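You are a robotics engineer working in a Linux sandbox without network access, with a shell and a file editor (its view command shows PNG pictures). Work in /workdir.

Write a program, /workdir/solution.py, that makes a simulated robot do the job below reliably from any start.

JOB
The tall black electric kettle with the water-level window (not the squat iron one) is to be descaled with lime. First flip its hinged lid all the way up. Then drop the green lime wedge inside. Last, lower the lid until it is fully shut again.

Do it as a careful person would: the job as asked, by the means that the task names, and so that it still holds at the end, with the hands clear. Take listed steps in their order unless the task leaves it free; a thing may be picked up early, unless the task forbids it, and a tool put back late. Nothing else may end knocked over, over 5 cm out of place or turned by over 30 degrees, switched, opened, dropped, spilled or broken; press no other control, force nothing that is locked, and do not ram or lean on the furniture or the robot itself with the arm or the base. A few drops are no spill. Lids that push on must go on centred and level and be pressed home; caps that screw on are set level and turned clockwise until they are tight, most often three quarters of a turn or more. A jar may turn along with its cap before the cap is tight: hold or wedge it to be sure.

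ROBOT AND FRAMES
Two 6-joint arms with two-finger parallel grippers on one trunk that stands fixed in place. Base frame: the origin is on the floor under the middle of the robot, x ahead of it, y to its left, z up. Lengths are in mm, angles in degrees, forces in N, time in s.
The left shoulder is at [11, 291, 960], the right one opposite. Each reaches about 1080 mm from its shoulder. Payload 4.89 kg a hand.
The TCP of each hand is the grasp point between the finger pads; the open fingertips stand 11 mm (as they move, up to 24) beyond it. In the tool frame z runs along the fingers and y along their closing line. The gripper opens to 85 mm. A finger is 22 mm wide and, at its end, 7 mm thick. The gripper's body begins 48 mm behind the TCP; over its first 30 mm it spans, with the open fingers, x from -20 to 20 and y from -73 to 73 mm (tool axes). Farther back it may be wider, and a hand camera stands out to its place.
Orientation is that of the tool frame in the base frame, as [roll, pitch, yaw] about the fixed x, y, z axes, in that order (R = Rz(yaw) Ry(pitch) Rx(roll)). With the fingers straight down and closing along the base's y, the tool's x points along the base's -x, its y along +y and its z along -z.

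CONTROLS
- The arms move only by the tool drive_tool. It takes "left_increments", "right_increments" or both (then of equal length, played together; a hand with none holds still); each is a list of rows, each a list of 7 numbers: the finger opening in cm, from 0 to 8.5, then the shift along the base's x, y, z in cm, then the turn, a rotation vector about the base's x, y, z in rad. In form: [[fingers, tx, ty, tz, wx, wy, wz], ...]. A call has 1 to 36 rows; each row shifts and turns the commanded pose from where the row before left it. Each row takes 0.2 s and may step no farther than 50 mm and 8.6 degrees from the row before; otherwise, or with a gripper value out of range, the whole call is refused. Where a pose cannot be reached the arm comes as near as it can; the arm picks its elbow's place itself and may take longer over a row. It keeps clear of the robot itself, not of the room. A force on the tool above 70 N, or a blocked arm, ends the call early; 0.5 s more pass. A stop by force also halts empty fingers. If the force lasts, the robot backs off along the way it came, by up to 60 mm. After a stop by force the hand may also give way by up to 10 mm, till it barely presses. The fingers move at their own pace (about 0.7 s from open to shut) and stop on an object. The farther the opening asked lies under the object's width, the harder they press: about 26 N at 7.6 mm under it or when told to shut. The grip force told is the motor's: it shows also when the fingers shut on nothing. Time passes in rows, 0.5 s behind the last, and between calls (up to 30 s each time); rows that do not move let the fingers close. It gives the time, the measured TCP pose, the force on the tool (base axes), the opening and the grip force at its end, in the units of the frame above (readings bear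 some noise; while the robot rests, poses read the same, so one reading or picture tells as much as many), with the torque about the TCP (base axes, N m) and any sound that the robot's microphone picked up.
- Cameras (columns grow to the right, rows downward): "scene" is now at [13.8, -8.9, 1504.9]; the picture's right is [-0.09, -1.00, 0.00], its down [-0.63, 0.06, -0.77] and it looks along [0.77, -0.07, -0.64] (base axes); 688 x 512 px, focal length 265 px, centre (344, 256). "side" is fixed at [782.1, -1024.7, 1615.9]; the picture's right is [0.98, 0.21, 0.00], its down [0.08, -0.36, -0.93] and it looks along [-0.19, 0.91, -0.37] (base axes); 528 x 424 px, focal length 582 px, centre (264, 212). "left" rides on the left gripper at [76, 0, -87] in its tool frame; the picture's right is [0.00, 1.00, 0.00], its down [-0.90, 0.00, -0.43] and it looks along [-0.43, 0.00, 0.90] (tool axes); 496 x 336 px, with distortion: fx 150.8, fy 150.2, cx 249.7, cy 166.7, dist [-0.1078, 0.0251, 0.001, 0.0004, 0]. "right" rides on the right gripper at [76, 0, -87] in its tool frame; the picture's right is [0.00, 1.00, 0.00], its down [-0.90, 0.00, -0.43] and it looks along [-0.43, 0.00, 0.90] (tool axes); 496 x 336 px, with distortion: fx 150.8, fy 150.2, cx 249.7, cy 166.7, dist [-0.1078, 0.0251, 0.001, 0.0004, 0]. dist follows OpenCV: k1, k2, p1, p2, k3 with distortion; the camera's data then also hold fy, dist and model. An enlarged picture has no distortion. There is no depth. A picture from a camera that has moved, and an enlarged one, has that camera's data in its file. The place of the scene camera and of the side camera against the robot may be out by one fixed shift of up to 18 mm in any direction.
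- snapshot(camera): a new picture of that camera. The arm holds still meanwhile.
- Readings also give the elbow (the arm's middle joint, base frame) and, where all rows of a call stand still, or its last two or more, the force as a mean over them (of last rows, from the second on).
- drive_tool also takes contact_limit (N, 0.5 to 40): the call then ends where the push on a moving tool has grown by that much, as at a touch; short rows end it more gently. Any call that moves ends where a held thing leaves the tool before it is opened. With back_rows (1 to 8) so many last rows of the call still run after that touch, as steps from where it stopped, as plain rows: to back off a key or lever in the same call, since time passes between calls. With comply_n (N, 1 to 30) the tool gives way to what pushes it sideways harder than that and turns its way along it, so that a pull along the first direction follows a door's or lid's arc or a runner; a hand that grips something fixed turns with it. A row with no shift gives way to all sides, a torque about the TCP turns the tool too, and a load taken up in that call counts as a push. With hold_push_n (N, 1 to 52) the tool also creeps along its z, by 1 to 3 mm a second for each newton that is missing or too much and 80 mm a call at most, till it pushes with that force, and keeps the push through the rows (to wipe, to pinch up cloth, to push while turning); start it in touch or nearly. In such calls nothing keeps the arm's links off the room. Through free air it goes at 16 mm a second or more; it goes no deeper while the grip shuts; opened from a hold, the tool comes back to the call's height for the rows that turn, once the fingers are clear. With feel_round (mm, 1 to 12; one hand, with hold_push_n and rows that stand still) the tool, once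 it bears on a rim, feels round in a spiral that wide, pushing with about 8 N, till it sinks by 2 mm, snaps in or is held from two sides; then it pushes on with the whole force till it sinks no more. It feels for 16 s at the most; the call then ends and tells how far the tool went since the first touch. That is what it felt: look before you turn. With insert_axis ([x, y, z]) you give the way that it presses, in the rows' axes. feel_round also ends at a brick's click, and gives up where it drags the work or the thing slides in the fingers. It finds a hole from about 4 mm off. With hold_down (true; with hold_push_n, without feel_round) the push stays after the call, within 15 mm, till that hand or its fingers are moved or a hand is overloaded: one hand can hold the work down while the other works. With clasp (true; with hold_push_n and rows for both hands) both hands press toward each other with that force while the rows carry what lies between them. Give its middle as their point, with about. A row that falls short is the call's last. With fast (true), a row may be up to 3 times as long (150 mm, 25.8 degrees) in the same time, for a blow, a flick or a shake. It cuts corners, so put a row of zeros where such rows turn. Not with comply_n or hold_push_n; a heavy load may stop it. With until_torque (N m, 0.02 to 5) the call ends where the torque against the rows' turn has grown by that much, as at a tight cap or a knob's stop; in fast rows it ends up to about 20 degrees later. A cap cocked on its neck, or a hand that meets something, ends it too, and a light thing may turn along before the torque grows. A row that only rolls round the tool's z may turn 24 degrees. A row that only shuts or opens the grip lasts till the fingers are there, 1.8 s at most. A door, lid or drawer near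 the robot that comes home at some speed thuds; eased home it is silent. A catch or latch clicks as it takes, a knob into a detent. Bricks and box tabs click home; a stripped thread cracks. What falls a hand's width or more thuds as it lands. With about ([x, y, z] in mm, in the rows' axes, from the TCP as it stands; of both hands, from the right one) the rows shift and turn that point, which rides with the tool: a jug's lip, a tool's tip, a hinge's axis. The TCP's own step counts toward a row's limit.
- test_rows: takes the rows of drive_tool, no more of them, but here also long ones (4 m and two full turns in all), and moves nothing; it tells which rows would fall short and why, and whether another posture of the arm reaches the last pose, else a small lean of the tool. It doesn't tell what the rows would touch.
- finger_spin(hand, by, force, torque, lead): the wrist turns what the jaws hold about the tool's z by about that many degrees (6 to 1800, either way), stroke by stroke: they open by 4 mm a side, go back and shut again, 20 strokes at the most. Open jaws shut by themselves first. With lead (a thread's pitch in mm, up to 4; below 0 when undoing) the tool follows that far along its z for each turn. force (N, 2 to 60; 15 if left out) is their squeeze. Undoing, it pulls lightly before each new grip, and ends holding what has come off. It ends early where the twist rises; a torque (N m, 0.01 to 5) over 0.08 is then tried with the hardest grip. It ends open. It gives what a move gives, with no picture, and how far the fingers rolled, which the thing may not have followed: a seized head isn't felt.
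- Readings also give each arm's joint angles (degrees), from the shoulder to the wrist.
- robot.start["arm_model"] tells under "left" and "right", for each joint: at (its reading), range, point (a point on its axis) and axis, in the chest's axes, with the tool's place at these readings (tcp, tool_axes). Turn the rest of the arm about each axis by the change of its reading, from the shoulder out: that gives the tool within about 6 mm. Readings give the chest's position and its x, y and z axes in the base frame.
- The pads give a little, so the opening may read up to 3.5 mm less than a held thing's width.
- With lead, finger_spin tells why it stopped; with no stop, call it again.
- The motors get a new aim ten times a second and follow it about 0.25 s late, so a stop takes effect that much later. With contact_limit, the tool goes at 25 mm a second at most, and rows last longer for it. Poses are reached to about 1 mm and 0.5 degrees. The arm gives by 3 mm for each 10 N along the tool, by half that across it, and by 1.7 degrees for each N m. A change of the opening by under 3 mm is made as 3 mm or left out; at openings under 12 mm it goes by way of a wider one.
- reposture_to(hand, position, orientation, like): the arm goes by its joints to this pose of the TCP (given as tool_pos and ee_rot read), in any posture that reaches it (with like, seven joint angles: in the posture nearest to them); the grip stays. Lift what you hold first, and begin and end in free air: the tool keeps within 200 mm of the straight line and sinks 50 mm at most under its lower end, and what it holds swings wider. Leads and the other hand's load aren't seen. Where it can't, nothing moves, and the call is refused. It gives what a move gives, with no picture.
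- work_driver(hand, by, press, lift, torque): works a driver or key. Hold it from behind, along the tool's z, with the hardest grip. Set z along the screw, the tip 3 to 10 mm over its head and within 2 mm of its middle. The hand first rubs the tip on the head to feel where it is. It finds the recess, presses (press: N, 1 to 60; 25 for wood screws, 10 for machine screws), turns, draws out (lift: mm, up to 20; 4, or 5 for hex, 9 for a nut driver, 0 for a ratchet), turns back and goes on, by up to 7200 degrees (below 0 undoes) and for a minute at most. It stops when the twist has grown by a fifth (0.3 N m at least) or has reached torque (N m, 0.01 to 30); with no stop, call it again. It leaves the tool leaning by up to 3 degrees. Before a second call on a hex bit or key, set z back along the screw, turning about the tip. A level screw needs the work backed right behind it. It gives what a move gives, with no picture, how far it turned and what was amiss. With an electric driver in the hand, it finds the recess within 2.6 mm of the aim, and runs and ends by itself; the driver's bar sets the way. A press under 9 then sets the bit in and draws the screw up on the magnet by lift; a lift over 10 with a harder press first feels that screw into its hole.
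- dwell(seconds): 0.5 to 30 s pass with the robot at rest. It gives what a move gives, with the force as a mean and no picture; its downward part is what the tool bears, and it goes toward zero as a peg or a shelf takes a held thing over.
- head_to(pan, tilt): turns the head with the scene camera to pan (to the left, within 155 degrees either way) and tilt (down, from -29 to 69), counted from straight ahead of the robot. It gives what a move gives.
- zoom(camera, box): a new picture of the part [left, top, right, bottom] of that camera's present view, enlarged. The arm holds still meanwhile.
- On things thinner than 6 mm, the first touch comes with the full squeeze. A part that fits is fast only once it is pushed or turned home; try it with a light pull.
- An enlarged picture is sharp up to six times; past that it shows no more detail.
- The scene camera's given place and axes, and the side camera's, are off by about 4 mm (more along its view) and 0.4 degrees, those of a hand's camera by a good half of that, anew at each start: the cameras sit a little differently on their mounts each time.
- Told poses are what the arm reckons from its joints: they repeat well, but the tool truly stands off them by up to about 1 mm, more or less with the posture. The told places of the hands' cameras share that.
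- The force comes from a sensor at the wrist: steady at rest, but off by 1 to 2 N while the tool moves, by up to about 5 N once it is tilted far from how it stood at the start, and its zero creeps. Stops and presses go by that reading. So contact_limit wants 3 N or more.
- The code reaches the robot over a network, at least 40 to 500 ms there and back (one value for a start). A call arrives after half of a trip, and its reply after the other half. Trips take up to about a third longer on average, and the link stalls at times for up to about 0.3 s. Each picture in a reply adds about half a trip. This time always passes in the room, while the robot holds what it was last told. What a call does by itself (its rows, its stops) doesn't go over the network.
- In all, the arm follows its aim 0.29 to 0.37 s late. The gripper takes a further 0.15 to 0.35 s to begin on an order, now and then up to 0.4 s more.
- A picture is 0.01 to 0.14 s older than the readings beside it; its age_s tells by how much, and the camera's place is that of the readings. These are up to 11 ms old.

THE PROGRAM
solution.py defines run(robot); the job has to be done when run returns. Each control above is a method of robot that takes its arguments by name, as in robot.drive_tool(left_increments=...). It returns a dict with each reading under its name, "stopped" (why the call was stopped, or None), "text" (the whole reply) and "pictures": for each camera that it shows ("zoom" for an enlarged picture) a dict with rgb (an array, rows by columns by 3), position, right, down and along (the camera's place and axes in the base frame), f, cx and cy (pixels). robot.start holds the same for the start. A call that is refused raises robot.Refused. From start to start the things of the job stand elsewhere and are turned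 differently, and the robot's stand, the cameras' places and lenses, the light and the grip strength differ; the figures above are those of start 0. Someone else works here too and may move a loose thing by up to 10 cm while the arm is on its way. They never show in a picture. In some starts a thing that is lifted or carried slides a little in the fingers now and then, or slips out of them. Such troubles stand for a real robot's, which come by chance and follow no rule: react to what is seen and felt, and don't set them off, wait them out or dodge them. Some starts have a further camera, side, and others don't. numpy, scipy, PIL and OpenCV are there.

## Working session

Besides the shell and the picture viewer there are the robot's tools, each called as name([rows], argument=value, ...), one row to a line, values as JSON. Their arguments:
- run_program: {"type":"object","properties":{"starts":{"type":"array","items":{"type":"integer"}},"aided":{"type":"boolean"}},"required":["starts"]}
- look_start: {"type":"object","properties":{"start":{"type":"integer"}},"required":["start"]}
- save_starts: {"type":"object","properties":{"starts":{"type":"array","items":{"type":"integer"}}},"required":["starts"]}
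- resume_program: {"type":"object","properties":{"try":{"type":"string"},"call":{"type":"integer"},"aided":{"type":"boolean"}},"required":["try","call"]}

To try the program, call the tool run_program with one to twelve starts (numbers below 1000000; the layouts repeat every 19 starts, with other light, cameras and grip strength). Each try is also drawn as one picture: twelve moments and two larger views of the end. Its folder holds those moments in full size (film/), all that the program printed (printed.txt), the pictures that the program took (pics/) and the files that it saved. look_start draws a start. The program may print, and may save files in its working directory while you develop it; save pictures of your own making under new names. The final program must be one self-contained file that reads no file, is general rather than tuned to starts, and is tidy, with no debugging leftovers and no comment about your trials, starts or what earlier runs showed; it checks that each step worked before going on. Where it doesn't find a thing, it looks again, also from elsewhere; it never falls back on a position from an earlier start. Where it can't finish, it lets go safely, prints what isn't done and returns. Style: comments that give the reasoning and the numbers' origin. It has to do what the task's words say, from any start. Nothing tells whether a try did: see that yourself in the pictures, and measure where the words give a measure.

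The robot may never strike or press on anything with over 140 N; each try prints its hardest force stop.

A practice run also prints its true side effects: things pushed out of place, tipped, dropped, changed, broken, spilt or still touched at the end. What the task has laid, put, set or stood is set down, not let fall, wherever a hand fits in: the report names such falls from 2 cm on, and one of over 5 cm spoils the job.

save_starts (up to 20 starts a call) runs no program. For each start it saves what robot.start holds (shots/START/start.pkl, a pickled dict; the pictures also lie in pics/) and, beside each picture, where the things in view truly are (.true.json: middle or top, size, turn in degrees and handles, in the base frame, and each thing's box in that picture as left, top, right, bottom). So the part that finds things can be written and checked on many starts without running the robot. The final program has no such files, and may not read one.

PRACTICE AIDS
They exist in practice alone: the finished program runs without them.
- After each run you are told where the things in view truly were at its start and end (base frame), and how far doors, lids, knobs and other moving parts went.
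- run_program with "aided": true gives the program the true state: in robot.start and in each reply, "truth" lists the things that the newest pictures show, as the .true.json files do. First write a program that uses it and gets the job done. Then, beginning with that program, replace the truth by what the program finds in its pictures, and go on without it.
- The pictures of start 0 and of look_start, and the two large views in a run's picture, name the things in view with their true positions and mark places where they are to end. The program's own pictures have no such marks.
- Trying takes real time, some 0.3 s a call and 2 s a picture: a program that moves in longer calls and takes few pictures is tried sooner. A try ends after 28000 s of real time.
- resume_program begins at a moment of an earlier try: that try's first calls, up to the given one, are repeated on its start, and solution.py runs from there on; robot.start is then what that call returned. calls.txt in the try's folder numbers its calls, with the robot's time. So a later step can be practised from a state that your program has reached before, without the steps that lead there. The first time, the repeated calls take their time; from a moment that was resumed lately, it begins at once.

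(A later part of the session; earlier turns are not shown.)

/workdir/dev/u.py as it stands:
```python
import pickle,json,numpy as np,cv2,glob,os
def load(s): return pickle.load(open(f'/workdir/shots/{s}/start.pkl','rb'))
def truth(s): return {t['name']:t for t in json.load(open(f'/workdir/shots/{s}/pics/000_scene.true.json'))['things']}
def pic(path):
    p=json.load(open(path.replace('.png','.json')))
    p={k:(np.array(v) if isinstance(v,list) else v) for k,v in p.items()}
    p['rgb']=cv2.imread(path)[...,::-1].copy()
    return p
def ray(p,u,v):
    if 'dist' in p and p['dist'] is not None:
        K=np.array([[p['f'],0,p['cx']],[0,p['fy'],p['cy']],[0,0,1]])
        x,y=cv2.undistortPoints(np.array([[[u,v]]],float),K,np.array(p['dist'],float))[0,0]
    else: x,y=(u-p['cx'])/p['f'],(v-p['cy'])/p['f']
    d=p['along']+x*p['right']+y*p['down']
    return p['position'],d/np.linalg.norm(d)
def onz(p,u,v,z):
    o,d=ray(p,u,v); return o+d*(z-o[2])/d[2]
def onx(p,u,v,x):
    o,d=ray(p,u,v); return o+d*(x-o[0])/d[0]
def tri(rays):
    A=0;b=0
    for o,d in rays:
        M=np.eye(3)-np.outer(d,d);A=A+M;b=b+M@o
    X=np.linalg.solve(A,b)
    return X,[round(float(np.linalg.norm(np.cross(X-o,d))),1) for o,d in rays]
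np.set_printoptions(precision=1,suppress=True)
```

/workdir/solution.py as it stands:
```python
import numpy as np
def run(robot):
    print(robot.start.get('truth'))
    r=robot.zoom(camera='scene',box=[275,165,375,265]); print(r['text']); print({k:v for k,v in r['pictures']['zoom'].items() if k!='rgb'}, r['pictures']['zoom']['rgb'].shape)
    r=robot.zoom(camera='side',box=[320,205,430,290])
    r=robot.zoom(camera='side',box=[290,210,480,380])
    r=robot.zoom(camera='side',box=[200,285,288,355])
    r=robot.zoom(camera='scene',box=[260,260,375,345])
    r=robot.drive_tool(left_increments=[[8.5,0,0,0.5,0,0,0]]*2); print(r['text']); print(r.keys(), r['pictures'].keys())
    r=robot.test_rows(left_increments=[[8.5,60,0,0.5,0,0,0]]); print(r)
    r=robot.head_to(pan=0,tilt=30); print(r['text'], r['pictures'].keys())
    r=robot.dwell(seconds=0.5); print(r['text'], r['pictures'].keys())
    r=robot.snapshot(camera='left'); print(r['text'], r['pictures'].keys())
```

View /workdir/dev/sides.png

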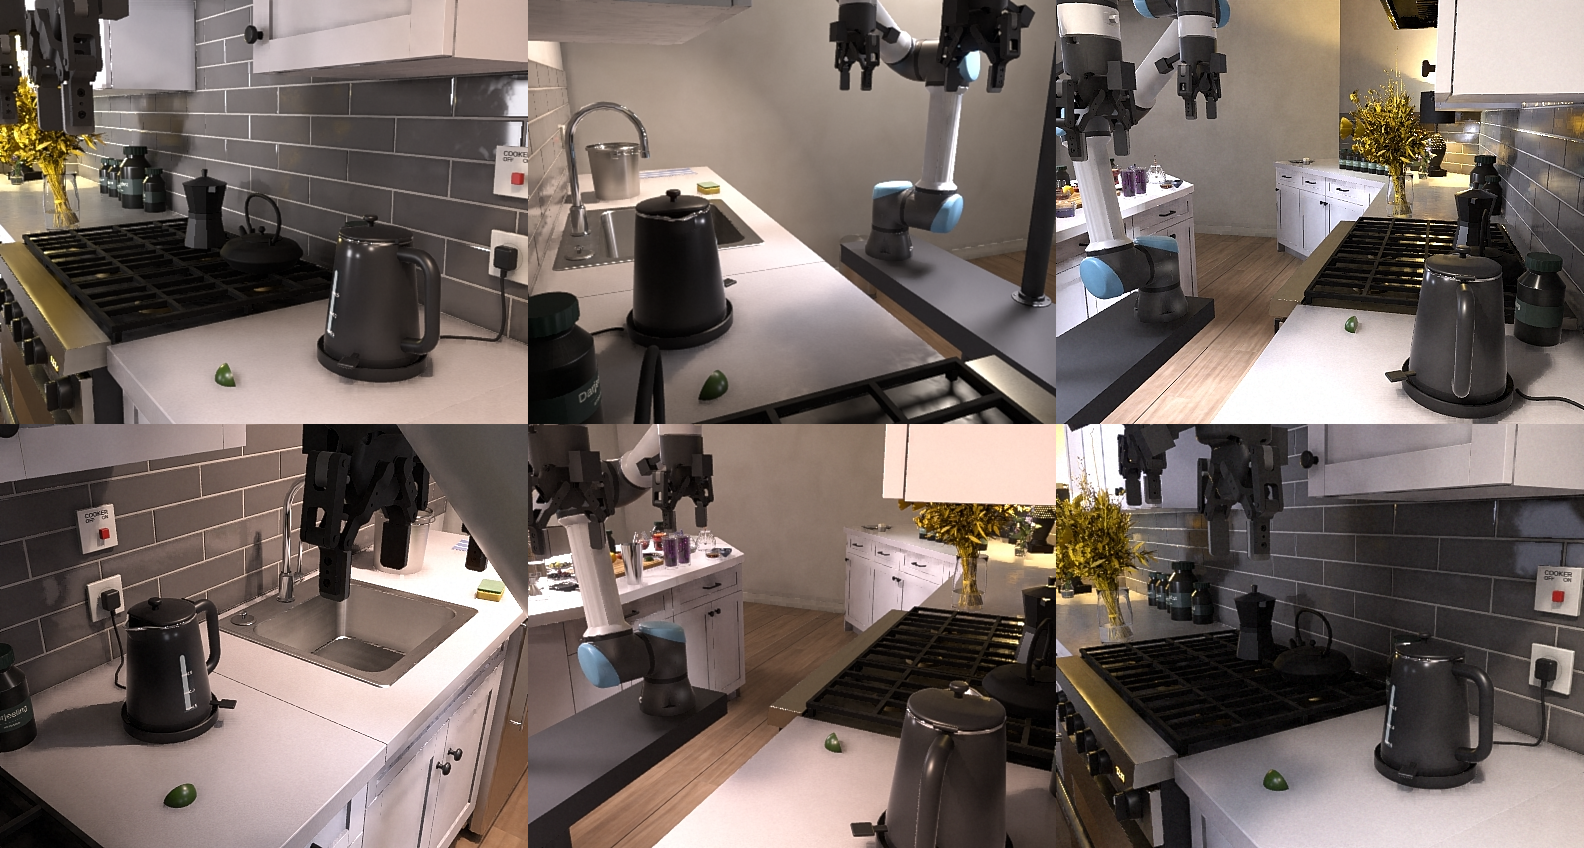

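```bash
cd /workdir/dev; cat > kin.py <<'E'
from u import *
from scipy.spatial.transform import Rotation as Rot
def rv(v): return Rot.from_rotvec(v).as_matrix()
class Kin:
    def __init__(s,m,chest=(0,0,960)):
        k=[0,1,3,4,5,6]
        s.at=np.array(m['at'])[k];s.rng=np.array(m['range'])[k];s.pt=np.array(m['point'])[k]+chest;s.ax=np.array(m['axis'])[k]
        s.tcp=np.array(m['tcp'])+chest;s.R=np.array(m['tool_axes']).T
    def fk(s,q):
        R=np.eye(3);t=np.zeros(3);P=[];A=[]
        for i in range(6):
            P.append(R@s.pt[i]+t);A.append(R@s.ax[i])
            r=rv(s.ax[i]*np.radians(q[i]-s.at[i]));t=t+R@(s.pt[i]-r@s.pt[i]);R=R@r
        return R@s.tcp+t,R@s.R,np.array(P),np.array(A)
    def ik(s,p,R,q):
        q=np.array(q,float)
        for _ in range(30):
            c,Rc,P,A=s.fk(q)
            e=np.r_[p-c,300*Rot.from_matrix(R@Rc.T).as_rotvec()]
            if np.linalg.norm(e)<.3:break
            J=np.vstack([np.cross(A,c-P).T,300*A.T])
            dq=np.linalg.solve(J.T@J+100*np.eye(6),J.T@e)
            q+=np.degrees(dq*min(1,.3/np.abs(dq).max()))
        return q,np.linalg.norm(e)
    def track(s,q,p,R,n=20):
        p0,R0,_,_=s.fk(q);w=Rot.from_matrix(R@R0.T).as_rotvec();worst=0
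        for k in range(1,n+1):
            q,e=s.ik(p0+(p-p0)*k/n,rv(w*k/n)@R0,q);worst=max(worst,e)
        return q,worst
def aim(yaw,pitch,roll=0):
    # z ahead, pitched down; roll 0: camera on top
    R=np.array([[0,0,1],[0,-1,0],[1,0,0]],float).T
    return rv([0,0,np.radians(yaw)])@rv([0,np.radians(pitch),0])@R@rv([0,0,np.radians(roll)])
if __name__=='__main__':
  d=load(0)
  for side in('right','left'):
    K=Kin(d['arm_model'][side])
    for sg in (1,-1):
      for kx,ky in((770,31),(870,-69),(870,31),(770,-69)):
        q=K.at.copy();p0,R0,_,_=K.fk(q)
        q,e=K.track(q,p0,R0@rv([0,0,sg*np.pi/2]))
        q,e=K.track(q,np.array([550,ky-50,1280]),aim(0,45));q0=q.copy()
        R=aim(0,25);p=np.array([kx,ky,1153.]);q,e1=K.track(q,p,R);q1=q.copy()
        pv=p-[0,75,23];r=rv([np.radians(82),0,0]);q,e2=K.track(q,pv+r@(p-pv),r@R)
        print(side,sg,kx,ky,q0,q1,q,round(max(e,e1,e2),1),K.fk(q1)[2][2:4].ravel(),K.fk(q)[2][2:4].ravel())
E
python3 kin.py
```

```text
right 1 770 31 [ 36.4   3.3  86.1 128.2 114.8 207.5] [ 31.   34.4  77.1 172.9 117.8 194.3] [ 14.2  28.6  93.9 209.1  79.4 262.1] 0.3 [ 262.2 -290.4 1310.7  574.9 -102.5 1167.3] [ 255.7 -363.2 1333.   576.  -282.2 1122. ]
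right 1 870 -69 [ 25.6  -6.6  96.3 131.8 107.8 198.7] [ 19.5  37.7  71.7 173.1 107.6 188.5] [  2.7  35.3  82.8 204.5  68.  261.4] 0.3 [ 302.7 -326.7 1296.3  651.2 -203.4 1165.7] [ 305.1 -401.2 1306.8  650.3 -384.7 1122. ]
right 1 870 31 [ 36.4   3.3  86.1 128.2 114.8 207.5] [ 27.   45.5  57.9 165.8 114.3 192.1] [ 12.   39.6  75.4 201.5  77.2 262. ] 0.0 [ 327.1 -276.1 1257.7  666.9 -103.1 1166.7] [ 323.5 -356.9 1287.5  671.1 -283.  1122. ]
right 1 770 -69 [ 25.6  -6.6  96.3 131.8 107.8 198.7] [ 22.8  26.8  89.5 179.4 110.5 190.1] [  3.3  24.  101.3 211.6  68.5 261.4] 0.3 [ 233.8 -339.5 1339.5  557.9 -203.6 1165.9] [ 232.1 -403.1 1348.3  551.6 -384.7 1122. ]
right -1 770 31 [  36.4    3.3   86.1  128.2  114.8 -152.5] [  31.    34.4   77.1  172.9  117.8 -165.7] [ 14.2  28.6  93.9 209.1  79.4 -97.9] 0.3 [ 262.2 -290.4 1310.7  574.9 -102.5 1167.3] [ 255.7 -363.2 1333.   576.  -282.2 1122. ]
right -1 870 -69 [  25.6   -6.6   96.3  131.8  107.8 -161.3] [  19.5   37.7   71.7  173.1  107.6 -171.5] [  2.7  35.3  82.8 204.5  68.  -98.6] 0.3 [ 302.7 -326.7 1296.3  651.2 -203.4 1165.7] [ 305.1 -401.2 1306.8  650.3 -384.7 1122. ]
right -1 870 31 [  36.4    3.3   86.1  128.2  114.8 -152.5] [  27.    45.5   57.9  165.8  114.3 -167.9] [ 12.   39.6  75.4 201.5  77.2 -98. ] 0.0 [ 327.1 -276.1 1257.7  666.9 -103.1 1166.7] [ 323.5 -356.9 1287.5  671.1 -283.  1122. ]
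right -1 770 -69 [  25.6   -6.6   96.3  131.8  107.8 -161.3] [  22.8   26.8   89.5  179.4  110.5 -169.9] [  3.3  24.  101.3 211.6  68.5 -98.6] 0.3 [ 233.8 -339.5 1339.5  557.9 -203.6 1165.9] [ 232.1 -403.1 1348.3  551.6 -384.7 1122. ]
left 1 770 31 [  39.7    7.4   81.3  126.3  116.9 -149.6] [  26.1   29.5   85.2  177.2  113.5 -168.3] [  39.5   55.2   46.6  184.1  154.  -255.8] 0.3 [ 244.9  321.9 1330.   564.9  165.4 1166.5] [ 324.9  192.9 1202.8  621.   -51.1 1122.6]
left 1 870 -69 [  47.    19.    66.1  119.4  121.2 -142.8] [  29.6   49.3   51.   162.1  116.6 -166.5] [  40.    77.8    2.3  159.6  152.5 -253.3] 69.1 [ 336.8  255.  1237.2  672.2   64.7 1167.2] [ 373.8  147.7 1049.6  669.6 -100.6 1116.9]
left 1 870 31 [  39.7    7.4   81.3  126.3  116.9 -149.6] [  22.5   40.4   67.1  170.7  110.2 -170.1] [  35.    79.5   -2.1  160.6  149.4 -256.8] 2.3 [ 312.   308.4 1283.6  657.5  165.5 1166. ] [ 398.4  174.7 1037.2  711.8  -44.7 1122.5]
left 1 770 -69 [  47.    19.    66.1  119.4  121.2 -142.8] [  33.8   37.7   71.3  169.8  120.2 -164.2] [  44.8   73.2   11.   163.7  159.  -252.9] 8.2 [ 272.4  269.7 1296.1  580.4   63.8 1168. ] [ 343.7  128.3 1083.   620.2 -146.6 1122.9]
left -1 770 31 [ 39.7   7.4  81.3 126.3 116.9 210.4] [ 26.1  29.5  85.2 177.2 113.5 191.7] [ 39.5  55.2  46.6 184.1 154.  104.2] 0.3 [ 244.9  321.9 1330.   564.9  165.4 1166.5] [ 324.9  192.9 1202.8  621.   -51.1 1122.6]
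left -1 870 -69 [ 47.   19.   66.1 119.4 121.2 217.2] [ 29.6  49.3  51.  162.1 116.6 193.5] [ 40.   77.8   2.3 159.6 152.5 106.7] 69.1 [ 336.8  255.  1237.2  672.2   64.7 1167.2] [ 373.8  147.7 1049.6  669.6 -100.6 1116.9]
left -1 870 31 [ 39.7   7.4  81.3 126.3 116.9 210.4] [ 22.5  40.4  67.1 170.7 110.2 189.9] [ 35.   79.5  -2.1 160.6 149.4 103.2] 2.3 [ 312.   308.4 1283.6  657.5  165.5 1166. ] [ 398.4  174.7 1037.2  711.8  -44.7 1122.5]
left -1 770 -69 [ 47.   19.   66.1 119.4 121.2 217.2] [ 33.8  37.7  71.3 169.8 120.2 195.8] [ 44.8  73.2  11.  163.7 159.  107.1] 8.2 [ 272.4  269.7 1296.1  580.4   63.8 1168. ] [ 343.7  128.3 1083.   620.2 -146.6 1122.9]
```

```bash
cd /workdir; cat > dev/base.py <<'E'
import numpy as np, cv2
from scipy.spatial.transform import Rotation as Rot
np.set_printoptions(precision=1,suppress=True,linewidth=200)
def rv(v): return Rot.from_rotvec(v).as_matrix()
def aim(yaw,pitch,roll=0):
    R=np.array([[0,0,1],[0,-1,0],[1,0,0]],float).T
    return rv([0,0,np.radians(yaw)])@rv([0,np.radians(pitch),0])@R@rv([0,0,np.radians(roll)])
class Hand:
    def __init__(s,robot,side):
        s.robot=robot;s.side=side;s.r=robot.start;s.gap=s.r[side+'_finger_gap'] if s.r[side+'_finger_force']<5 else 0
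        s.gap=min(85,s.gap)
    @property
    def p(s): return np.array(s.r[s.side+'_tool_pos'])
    @property
    def R(s): return Rot.from_euler('xyz',s.r[s.side+'_ee_rot'],degrees=True).as_matrix()
    def log(s,tag=''):
        r=s.r;k=s.side
        tr={t['name']:t for t in r.get('truth',[])}
        print(tag,r['t'],s.p,r[k+'_ee_rot'],'F',r[k+'_wrist_force'],r[k+'_torque'],'gap',r[k+'_finger_gap'],r[k+'_finger_force'],'q6',r[k+'_joint angles'][-1],r['stopped'],'lid',tr.get('kettle lid',{}).get('now'),tr.get('kettle',{}).get('centre'),tr.get('kettle',{}).get('tilt'),[l for l in r['text'].split('\n') if 'sound' in l or 'heard' in l])
    def rows(s,rows,**kw):
        for i in range(0,len(rows),36):
            s.r=s.robot.drive_tool(**{s.side+'_increments':rows[i:i+36]},**kw)
            if s.r['stopped']:break
        return s.r
    def path(s,poses,gap=None,step=35,turn=8,**kw):
        if gap is not None:s.gap=gap
        p0,R0=s.p,s.R;rows=[]
        for p,R in poses:
            p=np.array(p,float)
            w=Rot.from_matrix(R@R0.T).as_rotvec();n=max(1,int(np.ceil(max(np.linalg.norm(p-p0)/step,np.degrees(np.linalg.norm(w))/turn))))
            rows+=[[s.gap/10,*((p-p0)/n/10).tolist(),*(w/n).tolist()]]*n;p0,R0=p,R
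        return s.rows(rows,**kw)
    def go(s,p,R=None,**kw): return s.path([(p,s.R if R is None else R)],**kw)
    def grip(s,gap,n=1):
        s.gap=gap;return s.rows([[gap/10,0,0,0,0,0,0]]*n)
E
cat > dev/e1.py <<'E'
def run(robot):
    T={t['name']:t for t in robot.start['truth']}
    knob=np.array(T['kettle lid']['handles'][0]);pv=np.array(T['kettle lid']['pivot'])
    h=Hand(robot,'right')
    h.path([(h.p,h.R@rv([0,0,-np.pi/2])),(knob+[-200,-40,110],aim(10,45))]);h.log('view')
    robot.snapshot(camera='right')
    R=aim(10,25)
    h.go(knob-110*R[:,2]+[0,0,10],R);h.log('v2');robot.snapshot(camera='right');robot.zoom(camera='right',box=[175,100,325,250])
    h.go(knob-50*R[:,2]+[0,0,10],R,gap=50);h.log('v3');robot.snapshot(camera='right');robot.zoom(camera='right',box=[175,100,325,250])
    g=knob-8*R[:,2]+[0,0,2]
    h.go(g,R,step=5,contact_limit=5);h.log('at');robot.zoom(camera='right',box=[175,150,325,300]);robot.zoom(camera='side',box=[300,180,430,290])
    h.grip(0);h.log('grip');robot.zoom(camera='right',box=[175,150,325,300]);robot.zoom(camera='side',box=[300,180,430,290])
    p0,R0=h.p,h.R
    for a in [2,4,6,8,12,16,24,32,40,48,56,64,72,76,80,82,84]:
        r=rv([np.radians(a),0,0]);h.go(pv+r@(p0-pv),r@R0,turn=2);h.log(str(a))
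    robot.zoom(camera='side',box=[280,140,450,290]);robot.snapshot(camera='right')
    h.grip(50);h.log('open')
    h.go(h.p-60*h.R[:,2],step=10);h.log('back');robot.snapshot(camera='right')
    h.r=robot.dwell(seconds=10);h.log('dwell')
    robot.zoom(camera='scene',box=[260,140,380,265]);robot.zoom(camera='side',box=[280,140,450,290])
E
cat dev/base.py dev/e1.py > solution.py
```

```text
(no output)
```

run_program(starts=[0], aided=true)

```text
start 0: the program ran to its end; ended at 54 s after 39 calls; force stops 0; side effects: none; picture: runs/003_start0/film.png
truly, at the start (base frame, mm): kettle lid middle [771.0, 14.0, 1130.0], turned to -0.0 degrees (shut 0.0, open 82.0); lime wedge middle [491.0, 24.0, 928.0], turned -126.0 degrees; kettle middle [770.0, -14.0, 1029.0], turned -90.0 degrees
truly, at the end (base frame, mm): kettle lid middle [779.0, 0.0, 1135.0], turned to -0.0 degrees (shut 0.0, open 82.0); lime wedge middle [491.0, 24.0, 928.0], turned -126.0 degrees; kettle middle [783.0, -34.0, 1036.0], turned -88.0 degrees; kettle switch middle [690.0, -66.0, 959.0], turned to 0.0 degrees (shut 0.0, open 14.0); kettle base middle [771.0, 18.0, 926.0], turned -90.0 degrees; cooker wall switch middle [1018.0, -58.0, 1210.0], slid to 16.0 (shut 0.0, open 16.0); kettle base plug middle [1023.0, -50.0, 1070.0], turned -90.0 degrees; kettle base cord middle [969.0, -25.0, 945.0]; green jar lid middle [940.0, 245.0, 1078.0], turned -104.0 degrees
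truly, parts that move: kettle lid turns from 0 (shut) to 82 (open) degrees: -0 at the start, -0 to 0.1 on the way, -0 at the end; kettle switch turns from 0 (shut) to 14 (open) degrees: 0 at the start, 0 to 0 on the way, 0 at the end; cooker wall switch slides from 0 (shut) to 16 (open) mm: 16 at the start, 16 to 16 on the way, 16 at the end; pan drawer slides from 0 (shut) to 400 (open) mm: 0 at the start, 0 to 0 on the way, 0 at the end
770.0, 4.0, 1036.0] 11 []
16 22.3 [ 761.9   18.2 1179.4] [-143.4, -63.0, -23.1] F [-3.0, -3.1, -10.4] [-0.09, 0.34, 0.35] gap 23.3 26.2 q6 -160.1 None lid 0.1 [770.0, 4.0, 1042.0] 12 []
24 23.9 [ 762.9   12.4 1186.7] [-129.4, -59.2, -35.4] F [-3.8, -2.6, -10.7] [0.11, 0.37, 0.29] gap 22.6 25.4 q6 -154.0 None lid 0.1 [774.0, -13.0, 1050.0] 6 []
32 25.6 [ 763.1    3.  1192.3] [-118.2, -54.2, -44.9] F [-4.2, -3.4, -10.2] [-0.21, 0.4, 0.31] gap 22.6 25.9 q6 -147.6 None lid 0.1 [772.0, -8.0, 1054.0] 12 []
40 27.5 [ 762.5   -6.1 1201.8] [-109.2, -47.8, -51.9] F [-4.0, -3.2, 3.8] [-0.14, 0.34, 0.29] gap 0.0 20.6 q6 -140.2 stopped in row 5 (right hand): the held thing left the tool; the commanded pose is now the measured one lid -0.0 [783.0, -34.0, 1036.0] 4 []
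48 29.1 [ 762.   -15.7 1204.2] [-103.1, -41.9, -56.3] F [-3.9, -3.1, 4.2] [-0.21, 0.44, 0.27] gap 0.0 21.1 q6 -133.7 None lid -0.0 [783.0, -34.0, 1036.0] 4 []
56 30.8 [ 763.5  -26.  1206.3] [-97.8, -34.6, -59.2] F [-4.0, -3.6, 3.8] [-0.22, 0.41, 0.33] gap 0.0 20.4 q6 -125.9 None lid -0.0 [783.0, -34.0, 1036.0] 4 []
64 32.4 [ 762.8  -37.3 1208.8] [-93.1, -27.8, -61.7] F [-4.2, -3.8, 4.3] [-0.28, 0.53, 0.31] gap 0.0 20.4 q6 -118.4 None lid -0.0 [783.0, -34.0, 1036.0] 4 []
72 33.9 [ 763.   -48.6 1208.2] [-89.2, -20.7, -63.7] F [-3.9, -3.8, 4.0] [-0.3, 0.51, 0.35] gap 0.0 20.2 q6 -110.6 None lid -0.0 [783.0, -34.0, 1036.0] 4 []
76 35.3 [ 762.1  -52.9 1208.3] [-87.3, -16.8, -64.3] F [-4.3, -3.7, 4.3] [-0.32, 0.58, 0.3] gap 0.0 20.4 q6 -106.2 None lid -0.0 [783.0, -34.0, 1036.0] 4 []
80 36.4 [ 763.2  -59.5 1207.5] [-85.5, -13.7, -64.4] F [-4.5, -3.9, 3.7] [-0.32, 0.52, 0.31] gap 0.0 20.4 q6 -102.7 None lid -0.0 [783.0, -34.0, 1036.0] 4 []
82 37.5 [ 762.8  -62.2 1207.4] [-84.3, -11.7, -65.1] F [-4.4, -3.8, 4.3] [-0.36, 0.61, 0.32] gap 0.0 20.3 q6 -100.5 None lid -0.0 [783.0, -34.0, 1036.0] 4 []
84 38.6 [ 763.5  -64.2 1206. ] [-84.0, -9.9, -64.6] F [-4.7, -4.2, 4.4] [-0.39, 0.64, 0.35] gap 0.0 20.7 q6 -98.5 None lid -0.0 [783.0, -34.0, 1036.0] 4 []
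open 40.5 [ 763.5  -64.2 1206. ] [-84.0, -9.9, -64.5] F [-4.6, -4.1, 4.2] [-0.38, 0.62, 0.35] gap 50.3 0.0 q6 -98.5 None lid -0.0 [783.0, -34.0, 1036.0] 4 []
back 42.4 [ 709.4  -90.2 1199.8] [-84.0, -9.9, -64.6] F [-5.0, -4.1, 4.4] [-0.38, 0.63, 0.31] gap 50.3 0.0 q6 -98.3 None lid -0.0 [783.0, -34.0, 1036.0] 4 []
dwell 53.2 [ 709.6  -90.1 1199.8] [-84.0, -9.9, -64.5] F [-4.6, -4.0, 4.2] [-0.35, 0.59, 0.33] gap 50.3 0.1 q6 -98.3 None lid -0.0 [783.0, -34.0, 1036.0] 4 []
```

```bash
cd /workdir; head -13 runs/003_start0/printed.txt; cat > dev/mont.py <<'E'
import sys,cv2,numpy as np
def mont(files,out,cols=3,w=520):
    ims=[]
    for f in files:
        im=cv2.imread(f) if isinstance(f,str) else f
        im=cv2.resize(im,(w,int(im.shape[0]*w/im.shape[1])),interpolation=cv2.INTER_AREA)
        if isinstance(f,str): cv2.putText(im,'/'.join(f.replace('/pics','').split('/')[-2:])[:-4],(4,14),0,.45,(0,255,255),1)
        ims.append(im)
    H=max(i.shape[0] for i in ims);ims=[np.pad(i,((0,H-i.shape[0]),(0,0),(0,0))) for i in ims]
    while len(ims)%cols:ims.append(np.zeros_like(ims[0]))
    cv2.imwrite(out,np.vstack([np.hstack(ims[i:i+cols]) for i in range(0,len(ims),cols)]))
if __name__=='__main__':
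    mont(sys.argv[3:],'/workdir/dev/m.png',int(sys.argv[1]),int(sys.argv[2]))
E
python3 dev/mont.py 3 520 $(ls runs/003_start0/pics/*.png | grep -v 000_ | head -9)
```

```text
view 5.9 [ 570.1   -9.7 1263.7] [179.7, -44.8, 10.2] F [-2.0, -2.6, 2.6] [0.19, 0.01, 0.28] gap 85.1 0.1 q6 -163.4 None lid -0.0 [770.0, -14.0, 1029.0] 0 []
v2 7.7 [ 671.4   13.7 1209.7] [-179.5, -65.1, 9.5] F [-3.0, -2.4, 3.2] [0.03, 0.2, 0.3] gap 85.1 0.1 q6 -170.6 None lid -0.0 [770.0, -14.0, 1029.0] 0 []
v3 9.2 [ 725.4   23.  1183.7] [-179.6, -65.2, 9.6] F [-2.8, -3.5, 3.2] [0.1, 0.21, 0.47] gap 50.3 0.0 q6 -171.5 None lid -0.0 [770.0, -14.0, 1029.0] 0 []
at 12.3 [ 763.1   30.3 1158.5] [179.3, -65.1, 10.5] F [-2.8, -3.4, 3.3] [0.09, 0.23, 0.46] gap 50.0 0.0 q6 -172.3 None lid -0.0 [770.0, -14.0, 1029.0] 0 []
grip 14.9 [ 762.9   29.6 1158.4] [179.3, -64.9, 10.5] F [-2.5, -5.0, 3.8] [0.1, 0.15, 0.49] gap 23.3 26.2 q6 -172.3 None lid -0.0 [770.0, -14.0, 1029.0] 0 []
2 16.4 [ 762.9   29.4 1158.7] [-176.9, -65.1, 6.9] F [-4.0, -4.7, -1.7] [-0.12, 0.24, 0.41] gap 23.3 26.2 q6 -171.0 None lid 0.1 [770.0, -13.0, 1029.0] 0 []
4 17.6 [ 763.9   27.5 1162.5] [-169.8, -65.0, 0.8] F [-2.8, -3.8, -10.2] [0.18, 0.3, 0.39] gap 23.3 26.2 q6 -168.9 None lid 0.1 [770.0, -10.0, 1030.0] 2 []
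6 18.5 [ 762.5   25.8 1166.6] [-167.2, -65.5, -1.6] F [-2.1, -3.1, -9.3] [0.18, 0.25, 0.44] gap 23.3 25.8 q6 -168.2 None lid 0.1 [770.0, -5.0, 1033.0] 6 []
8 19.6 [ 762.8   25.4 1168.4] [-161.9, -65.2, -6.4] F [-3.2, -3.5, -9.2] [0.01, 0.28, 0.39] gap 23.3 25.4 q6 -166.5 None lid 0.1 [770.0, -2.0, 1033.0] 7 []
12 21.0 [ 763.2   21.9 1172.8] [-152.6, -64.3, -15.4] F [-2.5, -2.7, -10.8] [0.0, 0.3, 0.34] gap 23.3 25.8 q6 -163.1 None lid 0.1 [770.0, 4.0, 1036.0] 11 []
16 22.3 [ 761.9   18.2 1179.4] [-143.4, -63.0, -23.1] F [-3.0, -3.1, -10.4] [-0.09, 0.34, 0.35] gap 23.3 26.2 q6 -160.1 None lid 0.1 [770.0, 4.0, 1042.0] 12 []
24 23.9 [ 762.9   12.4 1186.7] [-129.4, -59.2, -35.4] F [-3.8, -2.6, -10.7] [0.11, 0.37, 0.29] gap 22.6 25.4 q6 -154.0 None lid 0.1 [774.0, -13.0, 1050.0] 6 []
32 25.6 [ 763.1    3.  1192.3] [-118.2, -54.2, -44.9] F [-4.2, -3.4, -10.2] [-0.21, 0.4, 0.31] gap 22.6 25.9 q6 -147.6 None lid 0.1 [772.0, -8.0, 1054.0] 12 []
```

View /workdir/dev/m.png

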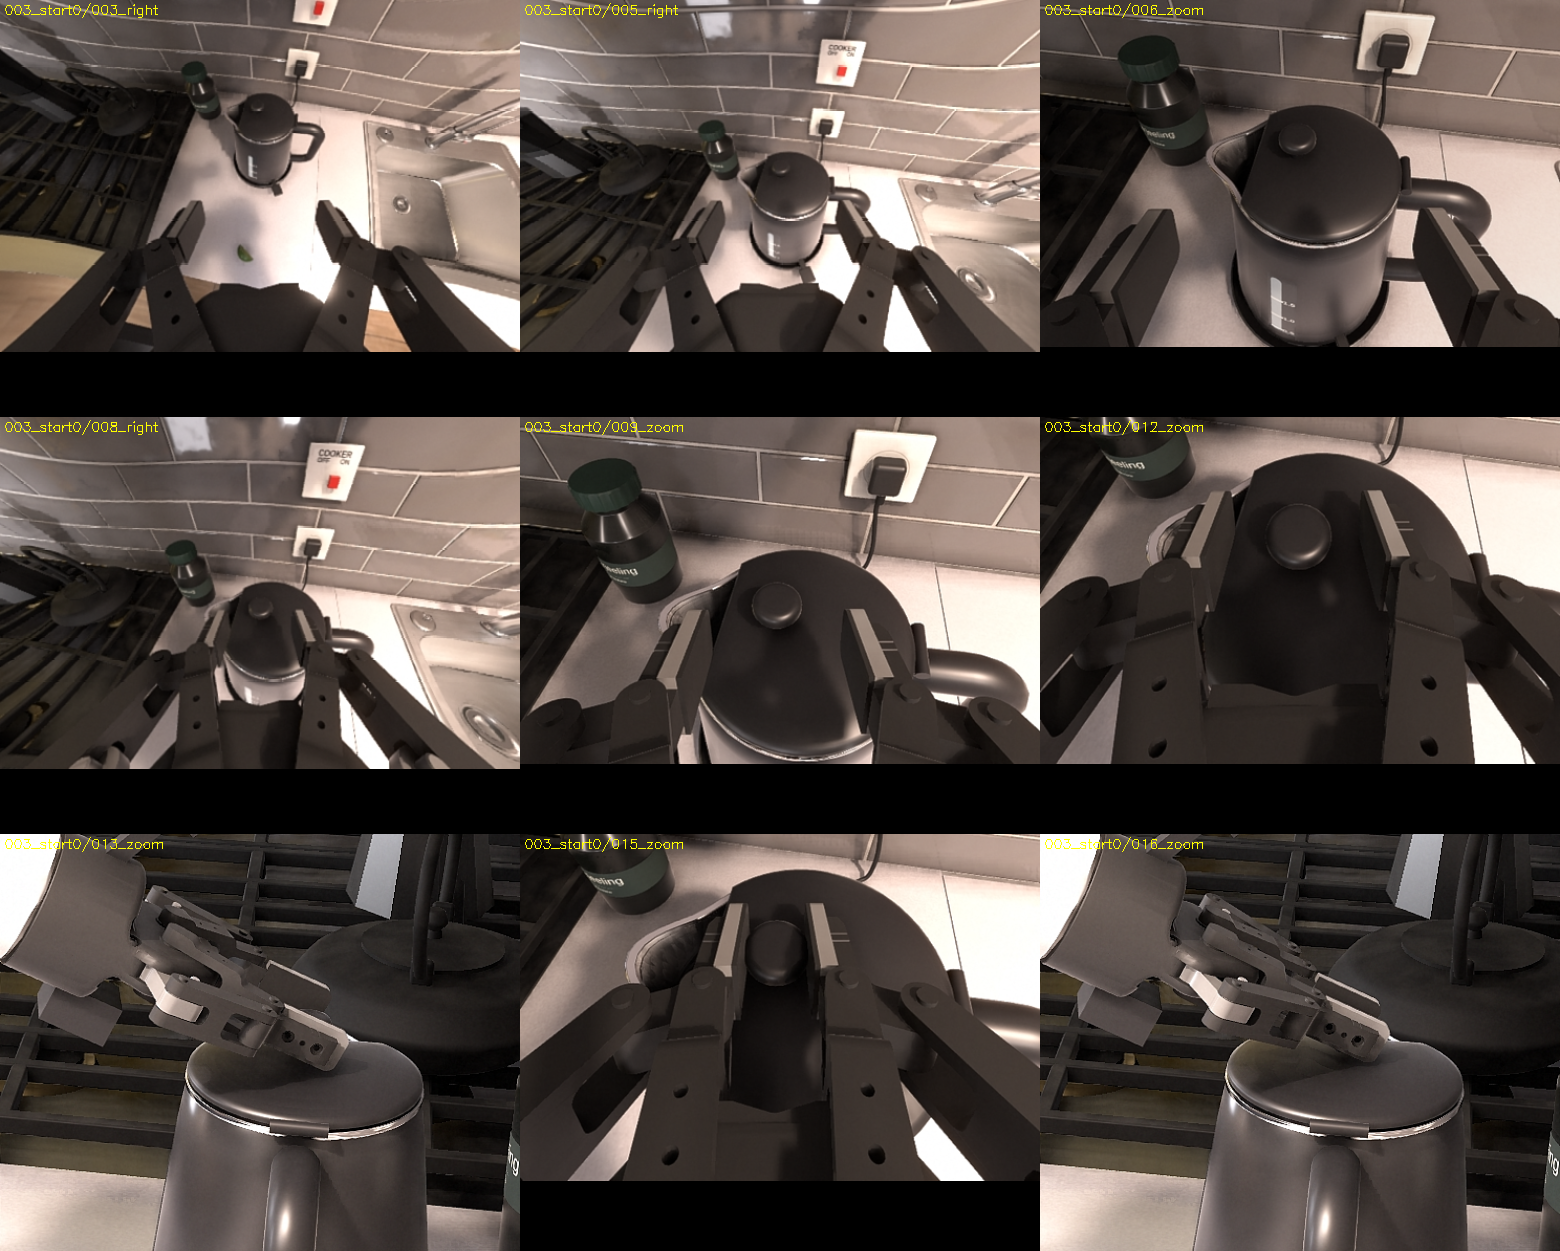

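```bash
cd /workdir; cat > dev/e2.py <<'E'
def zoom_at(robot,cam,pic,X,half):
    d=np.array(X)-pic['position'];z=d@pic['along'];u=pic['cx']+pic['f']*(d@pic['right'])/z;v=pic['cy']+pic['f']*(d@pic['down'])/z
    r=half*pic['f']/z;H,W=pic['rgb'].shape[:2]
    return robot.zoom(camera=cam,box=[int(max(0,u-r*1.47)),int(max(0,v-r)),int(min(W,u+r*1.47)),int(min(H,v+r))])
def run(robot):
    T={t['name']:t for t in robot.start['truth']}
    knob=np.array(T['kettle lid']['handles'][0]);pv=np.array(T['kettle lid']['pivot'])
    h=Hand(robot,'right')
    h.path([(h.p,h.R@rv([0,0,-np.pi/2])),(knob+[-200,-40,110],aim(10,45))]);h.log('view')
    for p,R,c,hf in [(knob+[-110,-30,50],aim(10,35),knob+[0,-30,-20],90),(knob+[-50,-10,50],aim(10,25),knob+[0,-15,-20],80),(knob+[-140,-30,-70],aim(10,0),knob+[0,-20,-20],70),(knob+[-200,-60,-140],aim(10,0),knob+[0,-40,-120],140)]:
        h.go(p,R);h.log()
        pic=robot.snapshot(camera='right')['pictures']['right'];zoom_at(robot,'right',pic,c,hf)
E
cat dev/base.py dev/e2.py > solution.py
```

```text
(no output)
```

run_program(starts=[0], aided=true)

```text
start 0: the program ran to its end; ended at 13 s after 13 calls; force stops 0; side effects: none; picture: runs/004_start0/film.png
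truly, at the start (base frame, mm): kettle lid middle [771.0, 14.0, 1130.0], turned to -0.0 degrees (shut 0.0, open 82.0); lime wedge middle [491.0, 24.0, 928.0], turned -126.0 degrees; kettle middle [770.0, -14.0, 1029.0], turned -90.0 degrees
truly, at the end (base frame, mm): kettle lid middle [771.0, 14.0, 1130.0], turned to -0.0 degrees (shut 0.0, open 82.0); lime wedge middle [491.0, 24.0, 928.0], turned -126.0 degrees; kettle middle [770.0, -14.0, 1029.0], turned -90.0 degrees; kettle switch middle [673.0, -38.0, 953.0], turned to 0.0 degrees (shut 0.0, open 14.0); kettle base middle [770.0, 18.0, 926.0], turned -90.0 degrees; pan drawer middle [626.0, 75.0, 764.0], slid to 0.0 (shut 0.0, open 400.0); kettle base cord middle [969.0, -25.0, 945.0]; kettle base plug middle [1023.0, -50.0, 1070.0], turned -90.0 degrees; green jar lid middle [940.0, 245.0, 1078.0], turned -104.0 degrees; darjeeling tea jar middle [940.0, 245.0, 996.0], turned -104.0 degrees; cooker wall switch middle [1018.0, -58.0, 1210.0], slid to 16.0 (shut 0.0, open 16.0)
truly, parts that move: kettle lid turns from 0 (shut) to 82 (open) degrees: -0 at the start, -0 to -0 on the way, -0 at the end; kettle switch turns from 0 (shut) to 14 (open) degrees: 0 at the start, 0 to 0 on the way, 0 at the end; cooker wall switch slides from 0 (shut) to 16 (open) mm: 16 at the start, 16 to 16 on the way, 16 at the end; pan drawer slides from 0 (shut) to 400 (open) mm: 0 at the start, 0 to 0 on the way, 0 at the end
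view 5.9 [ 570.1   -9.5 1263.3] [179.7, -45.0, 10.0] F [-1.2, -2.2, 2.5] [0.16, 0.09, 0.25] gap 85.1 0.1 q6 -163.3 None lid -0.0 [770.0, -14.0, 1029.0] 0 []
 7.5 [ 659.9    0.7 1203.1] [-179.9, -54.9, 9.9] F [-2.6, -2.5, 2.9] [0.12, 0.11, 0.29] gap 85.1 0.0 q6 -168.2 None lid -0.0 [770.0, -14.0, 1029.0] 0 []
 9.0 [ 720.    21.2 1203.4] [179.8, -65.0, 10.4] F [-3.2, -3.3, 3.4] [0.08, 0.2, 0.42] gap 85.1 0.1 q6 -171.8 None lid -0.0 [770.0, -14.0, 1029.0] 0 []
 11.1 [ 647.6    5.6 1106.4] [-160.5, -83.8, -9.6] F [-3.3, -3.3, 4.0] [-0.09, 0.5, 0.49] gap 85.1 0.0 q6 -175.5 None lid -0.0 [770.0, -14.0, 1029.0] 0 []
 12.9 [ 611.4  -10.5 1066.5] [-140.5, -85.1, -29.8] F [-3.7, -3.9, 4.1] [-0.12, 0.52, 0.56] gap 85.1 0.0 q6 -175.2 stopped in row 4 (right hand): the arm was blocked (forearm on something outside); the commanded pose is now the measured one lid -0.0 [770.0, -14.0, 1029.0] 0 []
```

```bash
cd /workdir; python3 dev/mont.py 2 744 $(ls runs/004_start0/pics/*zoom.png); ls runs/004_start0/pics/*zoom.png; cat runs/004_start0/pics/*zoom.json; python3 -c "
import cv2,glob
for f in sorted(glob.glob('runs/004_start0/pics/*zoom.png')):print(cv2.imread(f).shape)"
```

```text
runs/004_start0/pics/005_zoom.png
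runs/004_start0/pics/008_zoom.png
runs/004_start0/pics/012_zoom.png
runs/004_start0/pics/015_zoom.png
{"position": [632.4, -4.7, 1316.4], "right": [0.1738, -0.9847, -0.0015], "down": [-0.8568, -0.1504, -0.4934], "along": [0.4856, 0.087, -0.8698], "f": 389.4, "cx": 211.9, "cy": 220.5, "age_s": 0.051}{"position": [673.9, 11.9, 1309.7], "right": [0.1791, -0.9838, 0.0001], "down": [-0.7568, -0.1378, -0.639], "along": [0.6288, 0.1145, -0.7691], "f": 375.3, "cx": 220.1, "cy": 83.5, "age_s": 0.031}{"position": [570.3, -11.4, 1192.3], "right": [0.1702, -0.9847, -0.0364], "down": [-0.5152, -0.0575, -0.8552], "along": [0.84, 0.1643, -0.5171], "f": 443.8, "cx": 214.0, "cy": 296.1, "age_s": 0.037}{"position": [531.4, -29.2, 1149.1], "right": [0.1681, -0.9842, -0.0549], "down": [-0.4882, -0.0347, -0.872], "along": [0.8563, 0.1734, -0.4864], "f": 280.1, "cx": 215.2, "cy": 186.6, "age_s": 0.026}(331, 496, 3)
(331, 496, 3)
(331, 496, 3)
(331, 496, 3)
```

View /workdir/dev/m.png

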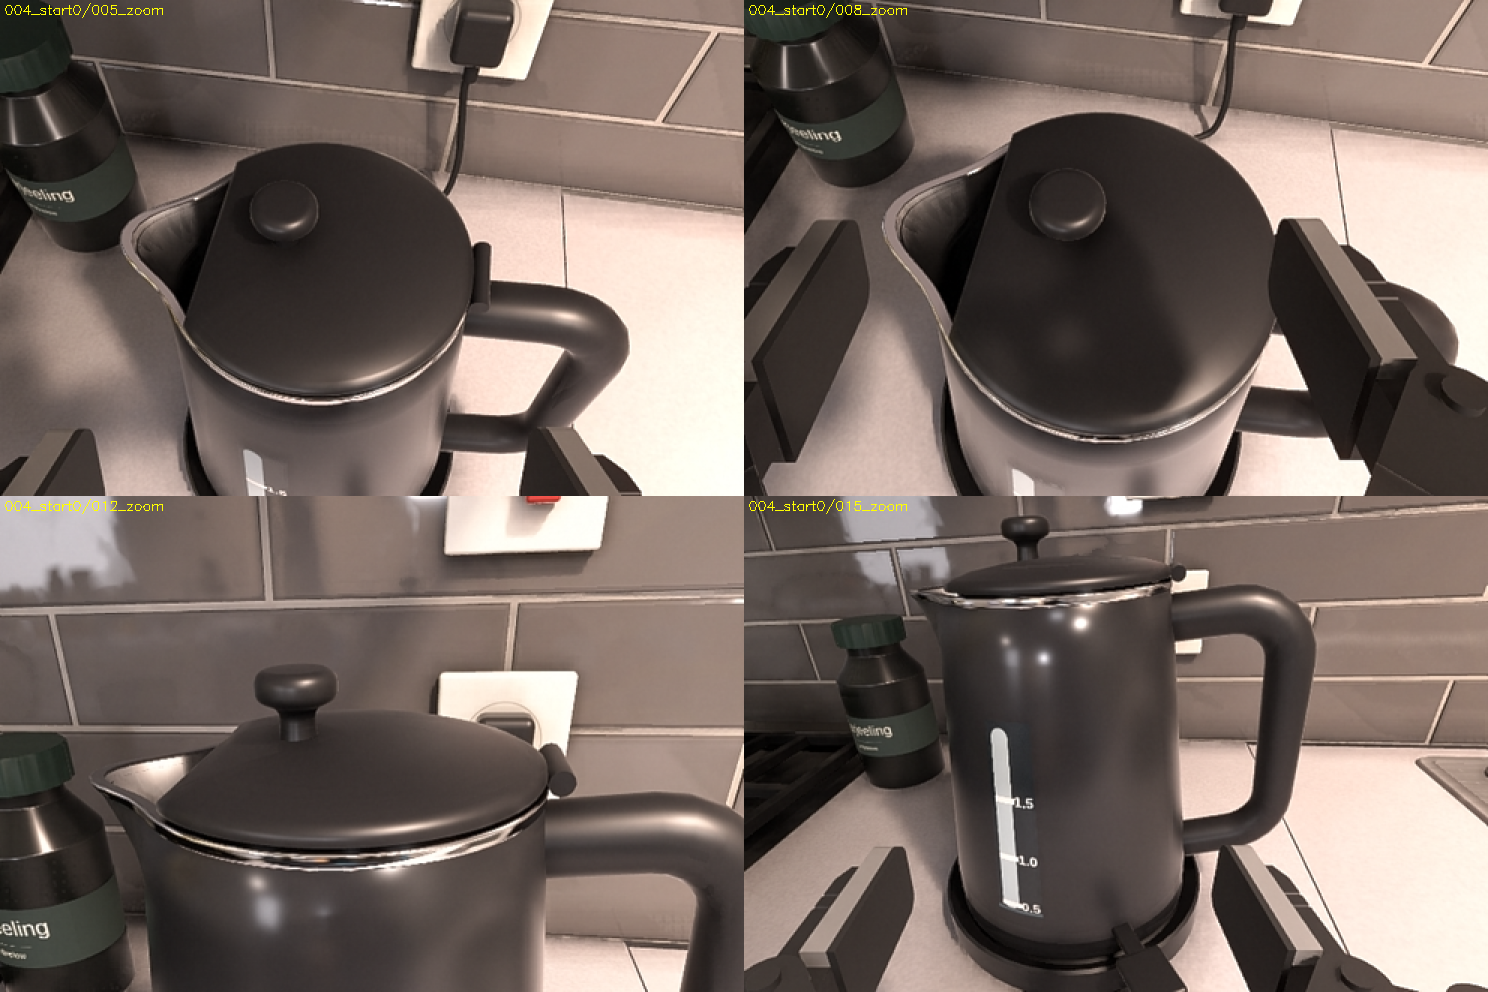

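```bash
cd /workdir/dev; cat > m2.py <<'E'
from u import *
P=[pic(f'../runs/004_start0/pics/{n}_zoom.png') for n in('005','008','012','015')]
def r(i,u,v): return ray(P[i],(u-744*(i%2)+.5)/1.5-.5,(v-496*(i//2)+.5)/1.5-.5)
def T(n,*a):
    X,e=tri([r(*x) for x in a]);print(n,X-[770,18,915],e)
def Z(n,z,*a):
    o,d=r(*a);print(n,o+d*(z+915-o[2])/d[2]-[770,18,915])
def X(n,x,*a):
    o,d=r(*a);print(n,o+d*(x+770-o[0])/d[0]-[770,18,915])
T('knob',(0,284,210),(1,1067,204),(2,296,685),(3,1024,528))
T('spout',(0,120,243),(1,882,228),(2,90,776),(3,910,594))
T('lidcorner near',(0,185,330),(1,950,337),(2,157,808))
T('lidcorner far',(0,239,162),(1,1014,133))
T('hinge near',(0,480,305),(2,563,784),(3,1178,573))
Z('hinge far',215,0,482,246)
Z('rim near',211,0,320,403);Z('rim near',211,1,1100,441);Z('rim near',211,2,340,866)
for uv in [(130,222),(150,209),(190,196),(225,178),(135,270),(160,297),(175,320),(200,357)]:Z('rim',211,0,*uv)
for uv in [(255,685),(338,685),(296,664),(280,725),(314,725),(296,738)]:X('knob',0,2,*uv)
for uv in [(1315,650),(1264,660),(1297,800),(1255,790),(1240,586),(1240,635),(1220,817),(1220,851),(1172,620),(1183,870),(944,650),(958,870),(948,890),(1200,880)]:X('handle',0,3,*uv)
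E
python3 m2.py
```

```text
knob [ -2.4  13.7 241.4] [0.7, 0.7, 0.3, 0.8]
spout [ -7.8  80.8 214.7] [0.8, 0.8, 0.7, 0.8]
lidcorner near [-43.1  43.  218.5] [0.2, 0.4, 0.3]
lidcorner far [ 35.1  41.6 224.6] [0.1, 0.1]
hinge near [-14.3 -61.4 218.1] [0.2, 0.7, 0.6]
hinge far [ 16.3 -61.8 215. ]
rim near [-59.7  -9.3 211. ]
rim near [-61.4  -7.3 211. ]
rim near [-58.1  -7.  211. ]
rim [  6.8  83.2 211. ]
rim [ 15.1  77.1 211. ]
rim [ 25.1  62.4 211. ]
rim [ 37.9  50.2 211. ]
rim [-16.4  73.1 211. ]
rim [-27.   59.4 211. ]
rim [-36.   50.6 211. ]
rim [-49.5  37.  211. ]
knob [  0.   26.2 241. ]
knob [  0.    1.6 240.9]
knob [  0.   13.6 246.7]
knob [  0.   19.5 229.6]
knob [  0.    9.1 229.6]
knob [  0.   14.8 225.7]
handle [   0.  -133.2  178.5]
handle [   0.  -109.3  173.7]
handle [   0.  -142.4   87.4]
handle [   0.  -117.1   93.4]
handle [  0.  -92.2 210.3]
handle [  0.  -95.4 186.8]
handle [  0.  -98.8  72. ]
handle [   0.  -102.1   44. ]
handle [  0.  -60.4 195.2]
handle [  0.  -79.1  24.8]
handle [  0.   70.9 181.9]
handle [ 0.  95.6  7.9]
handle [  0.  109.  -15.3]
handle [  0.  -91.5  16.5]
```

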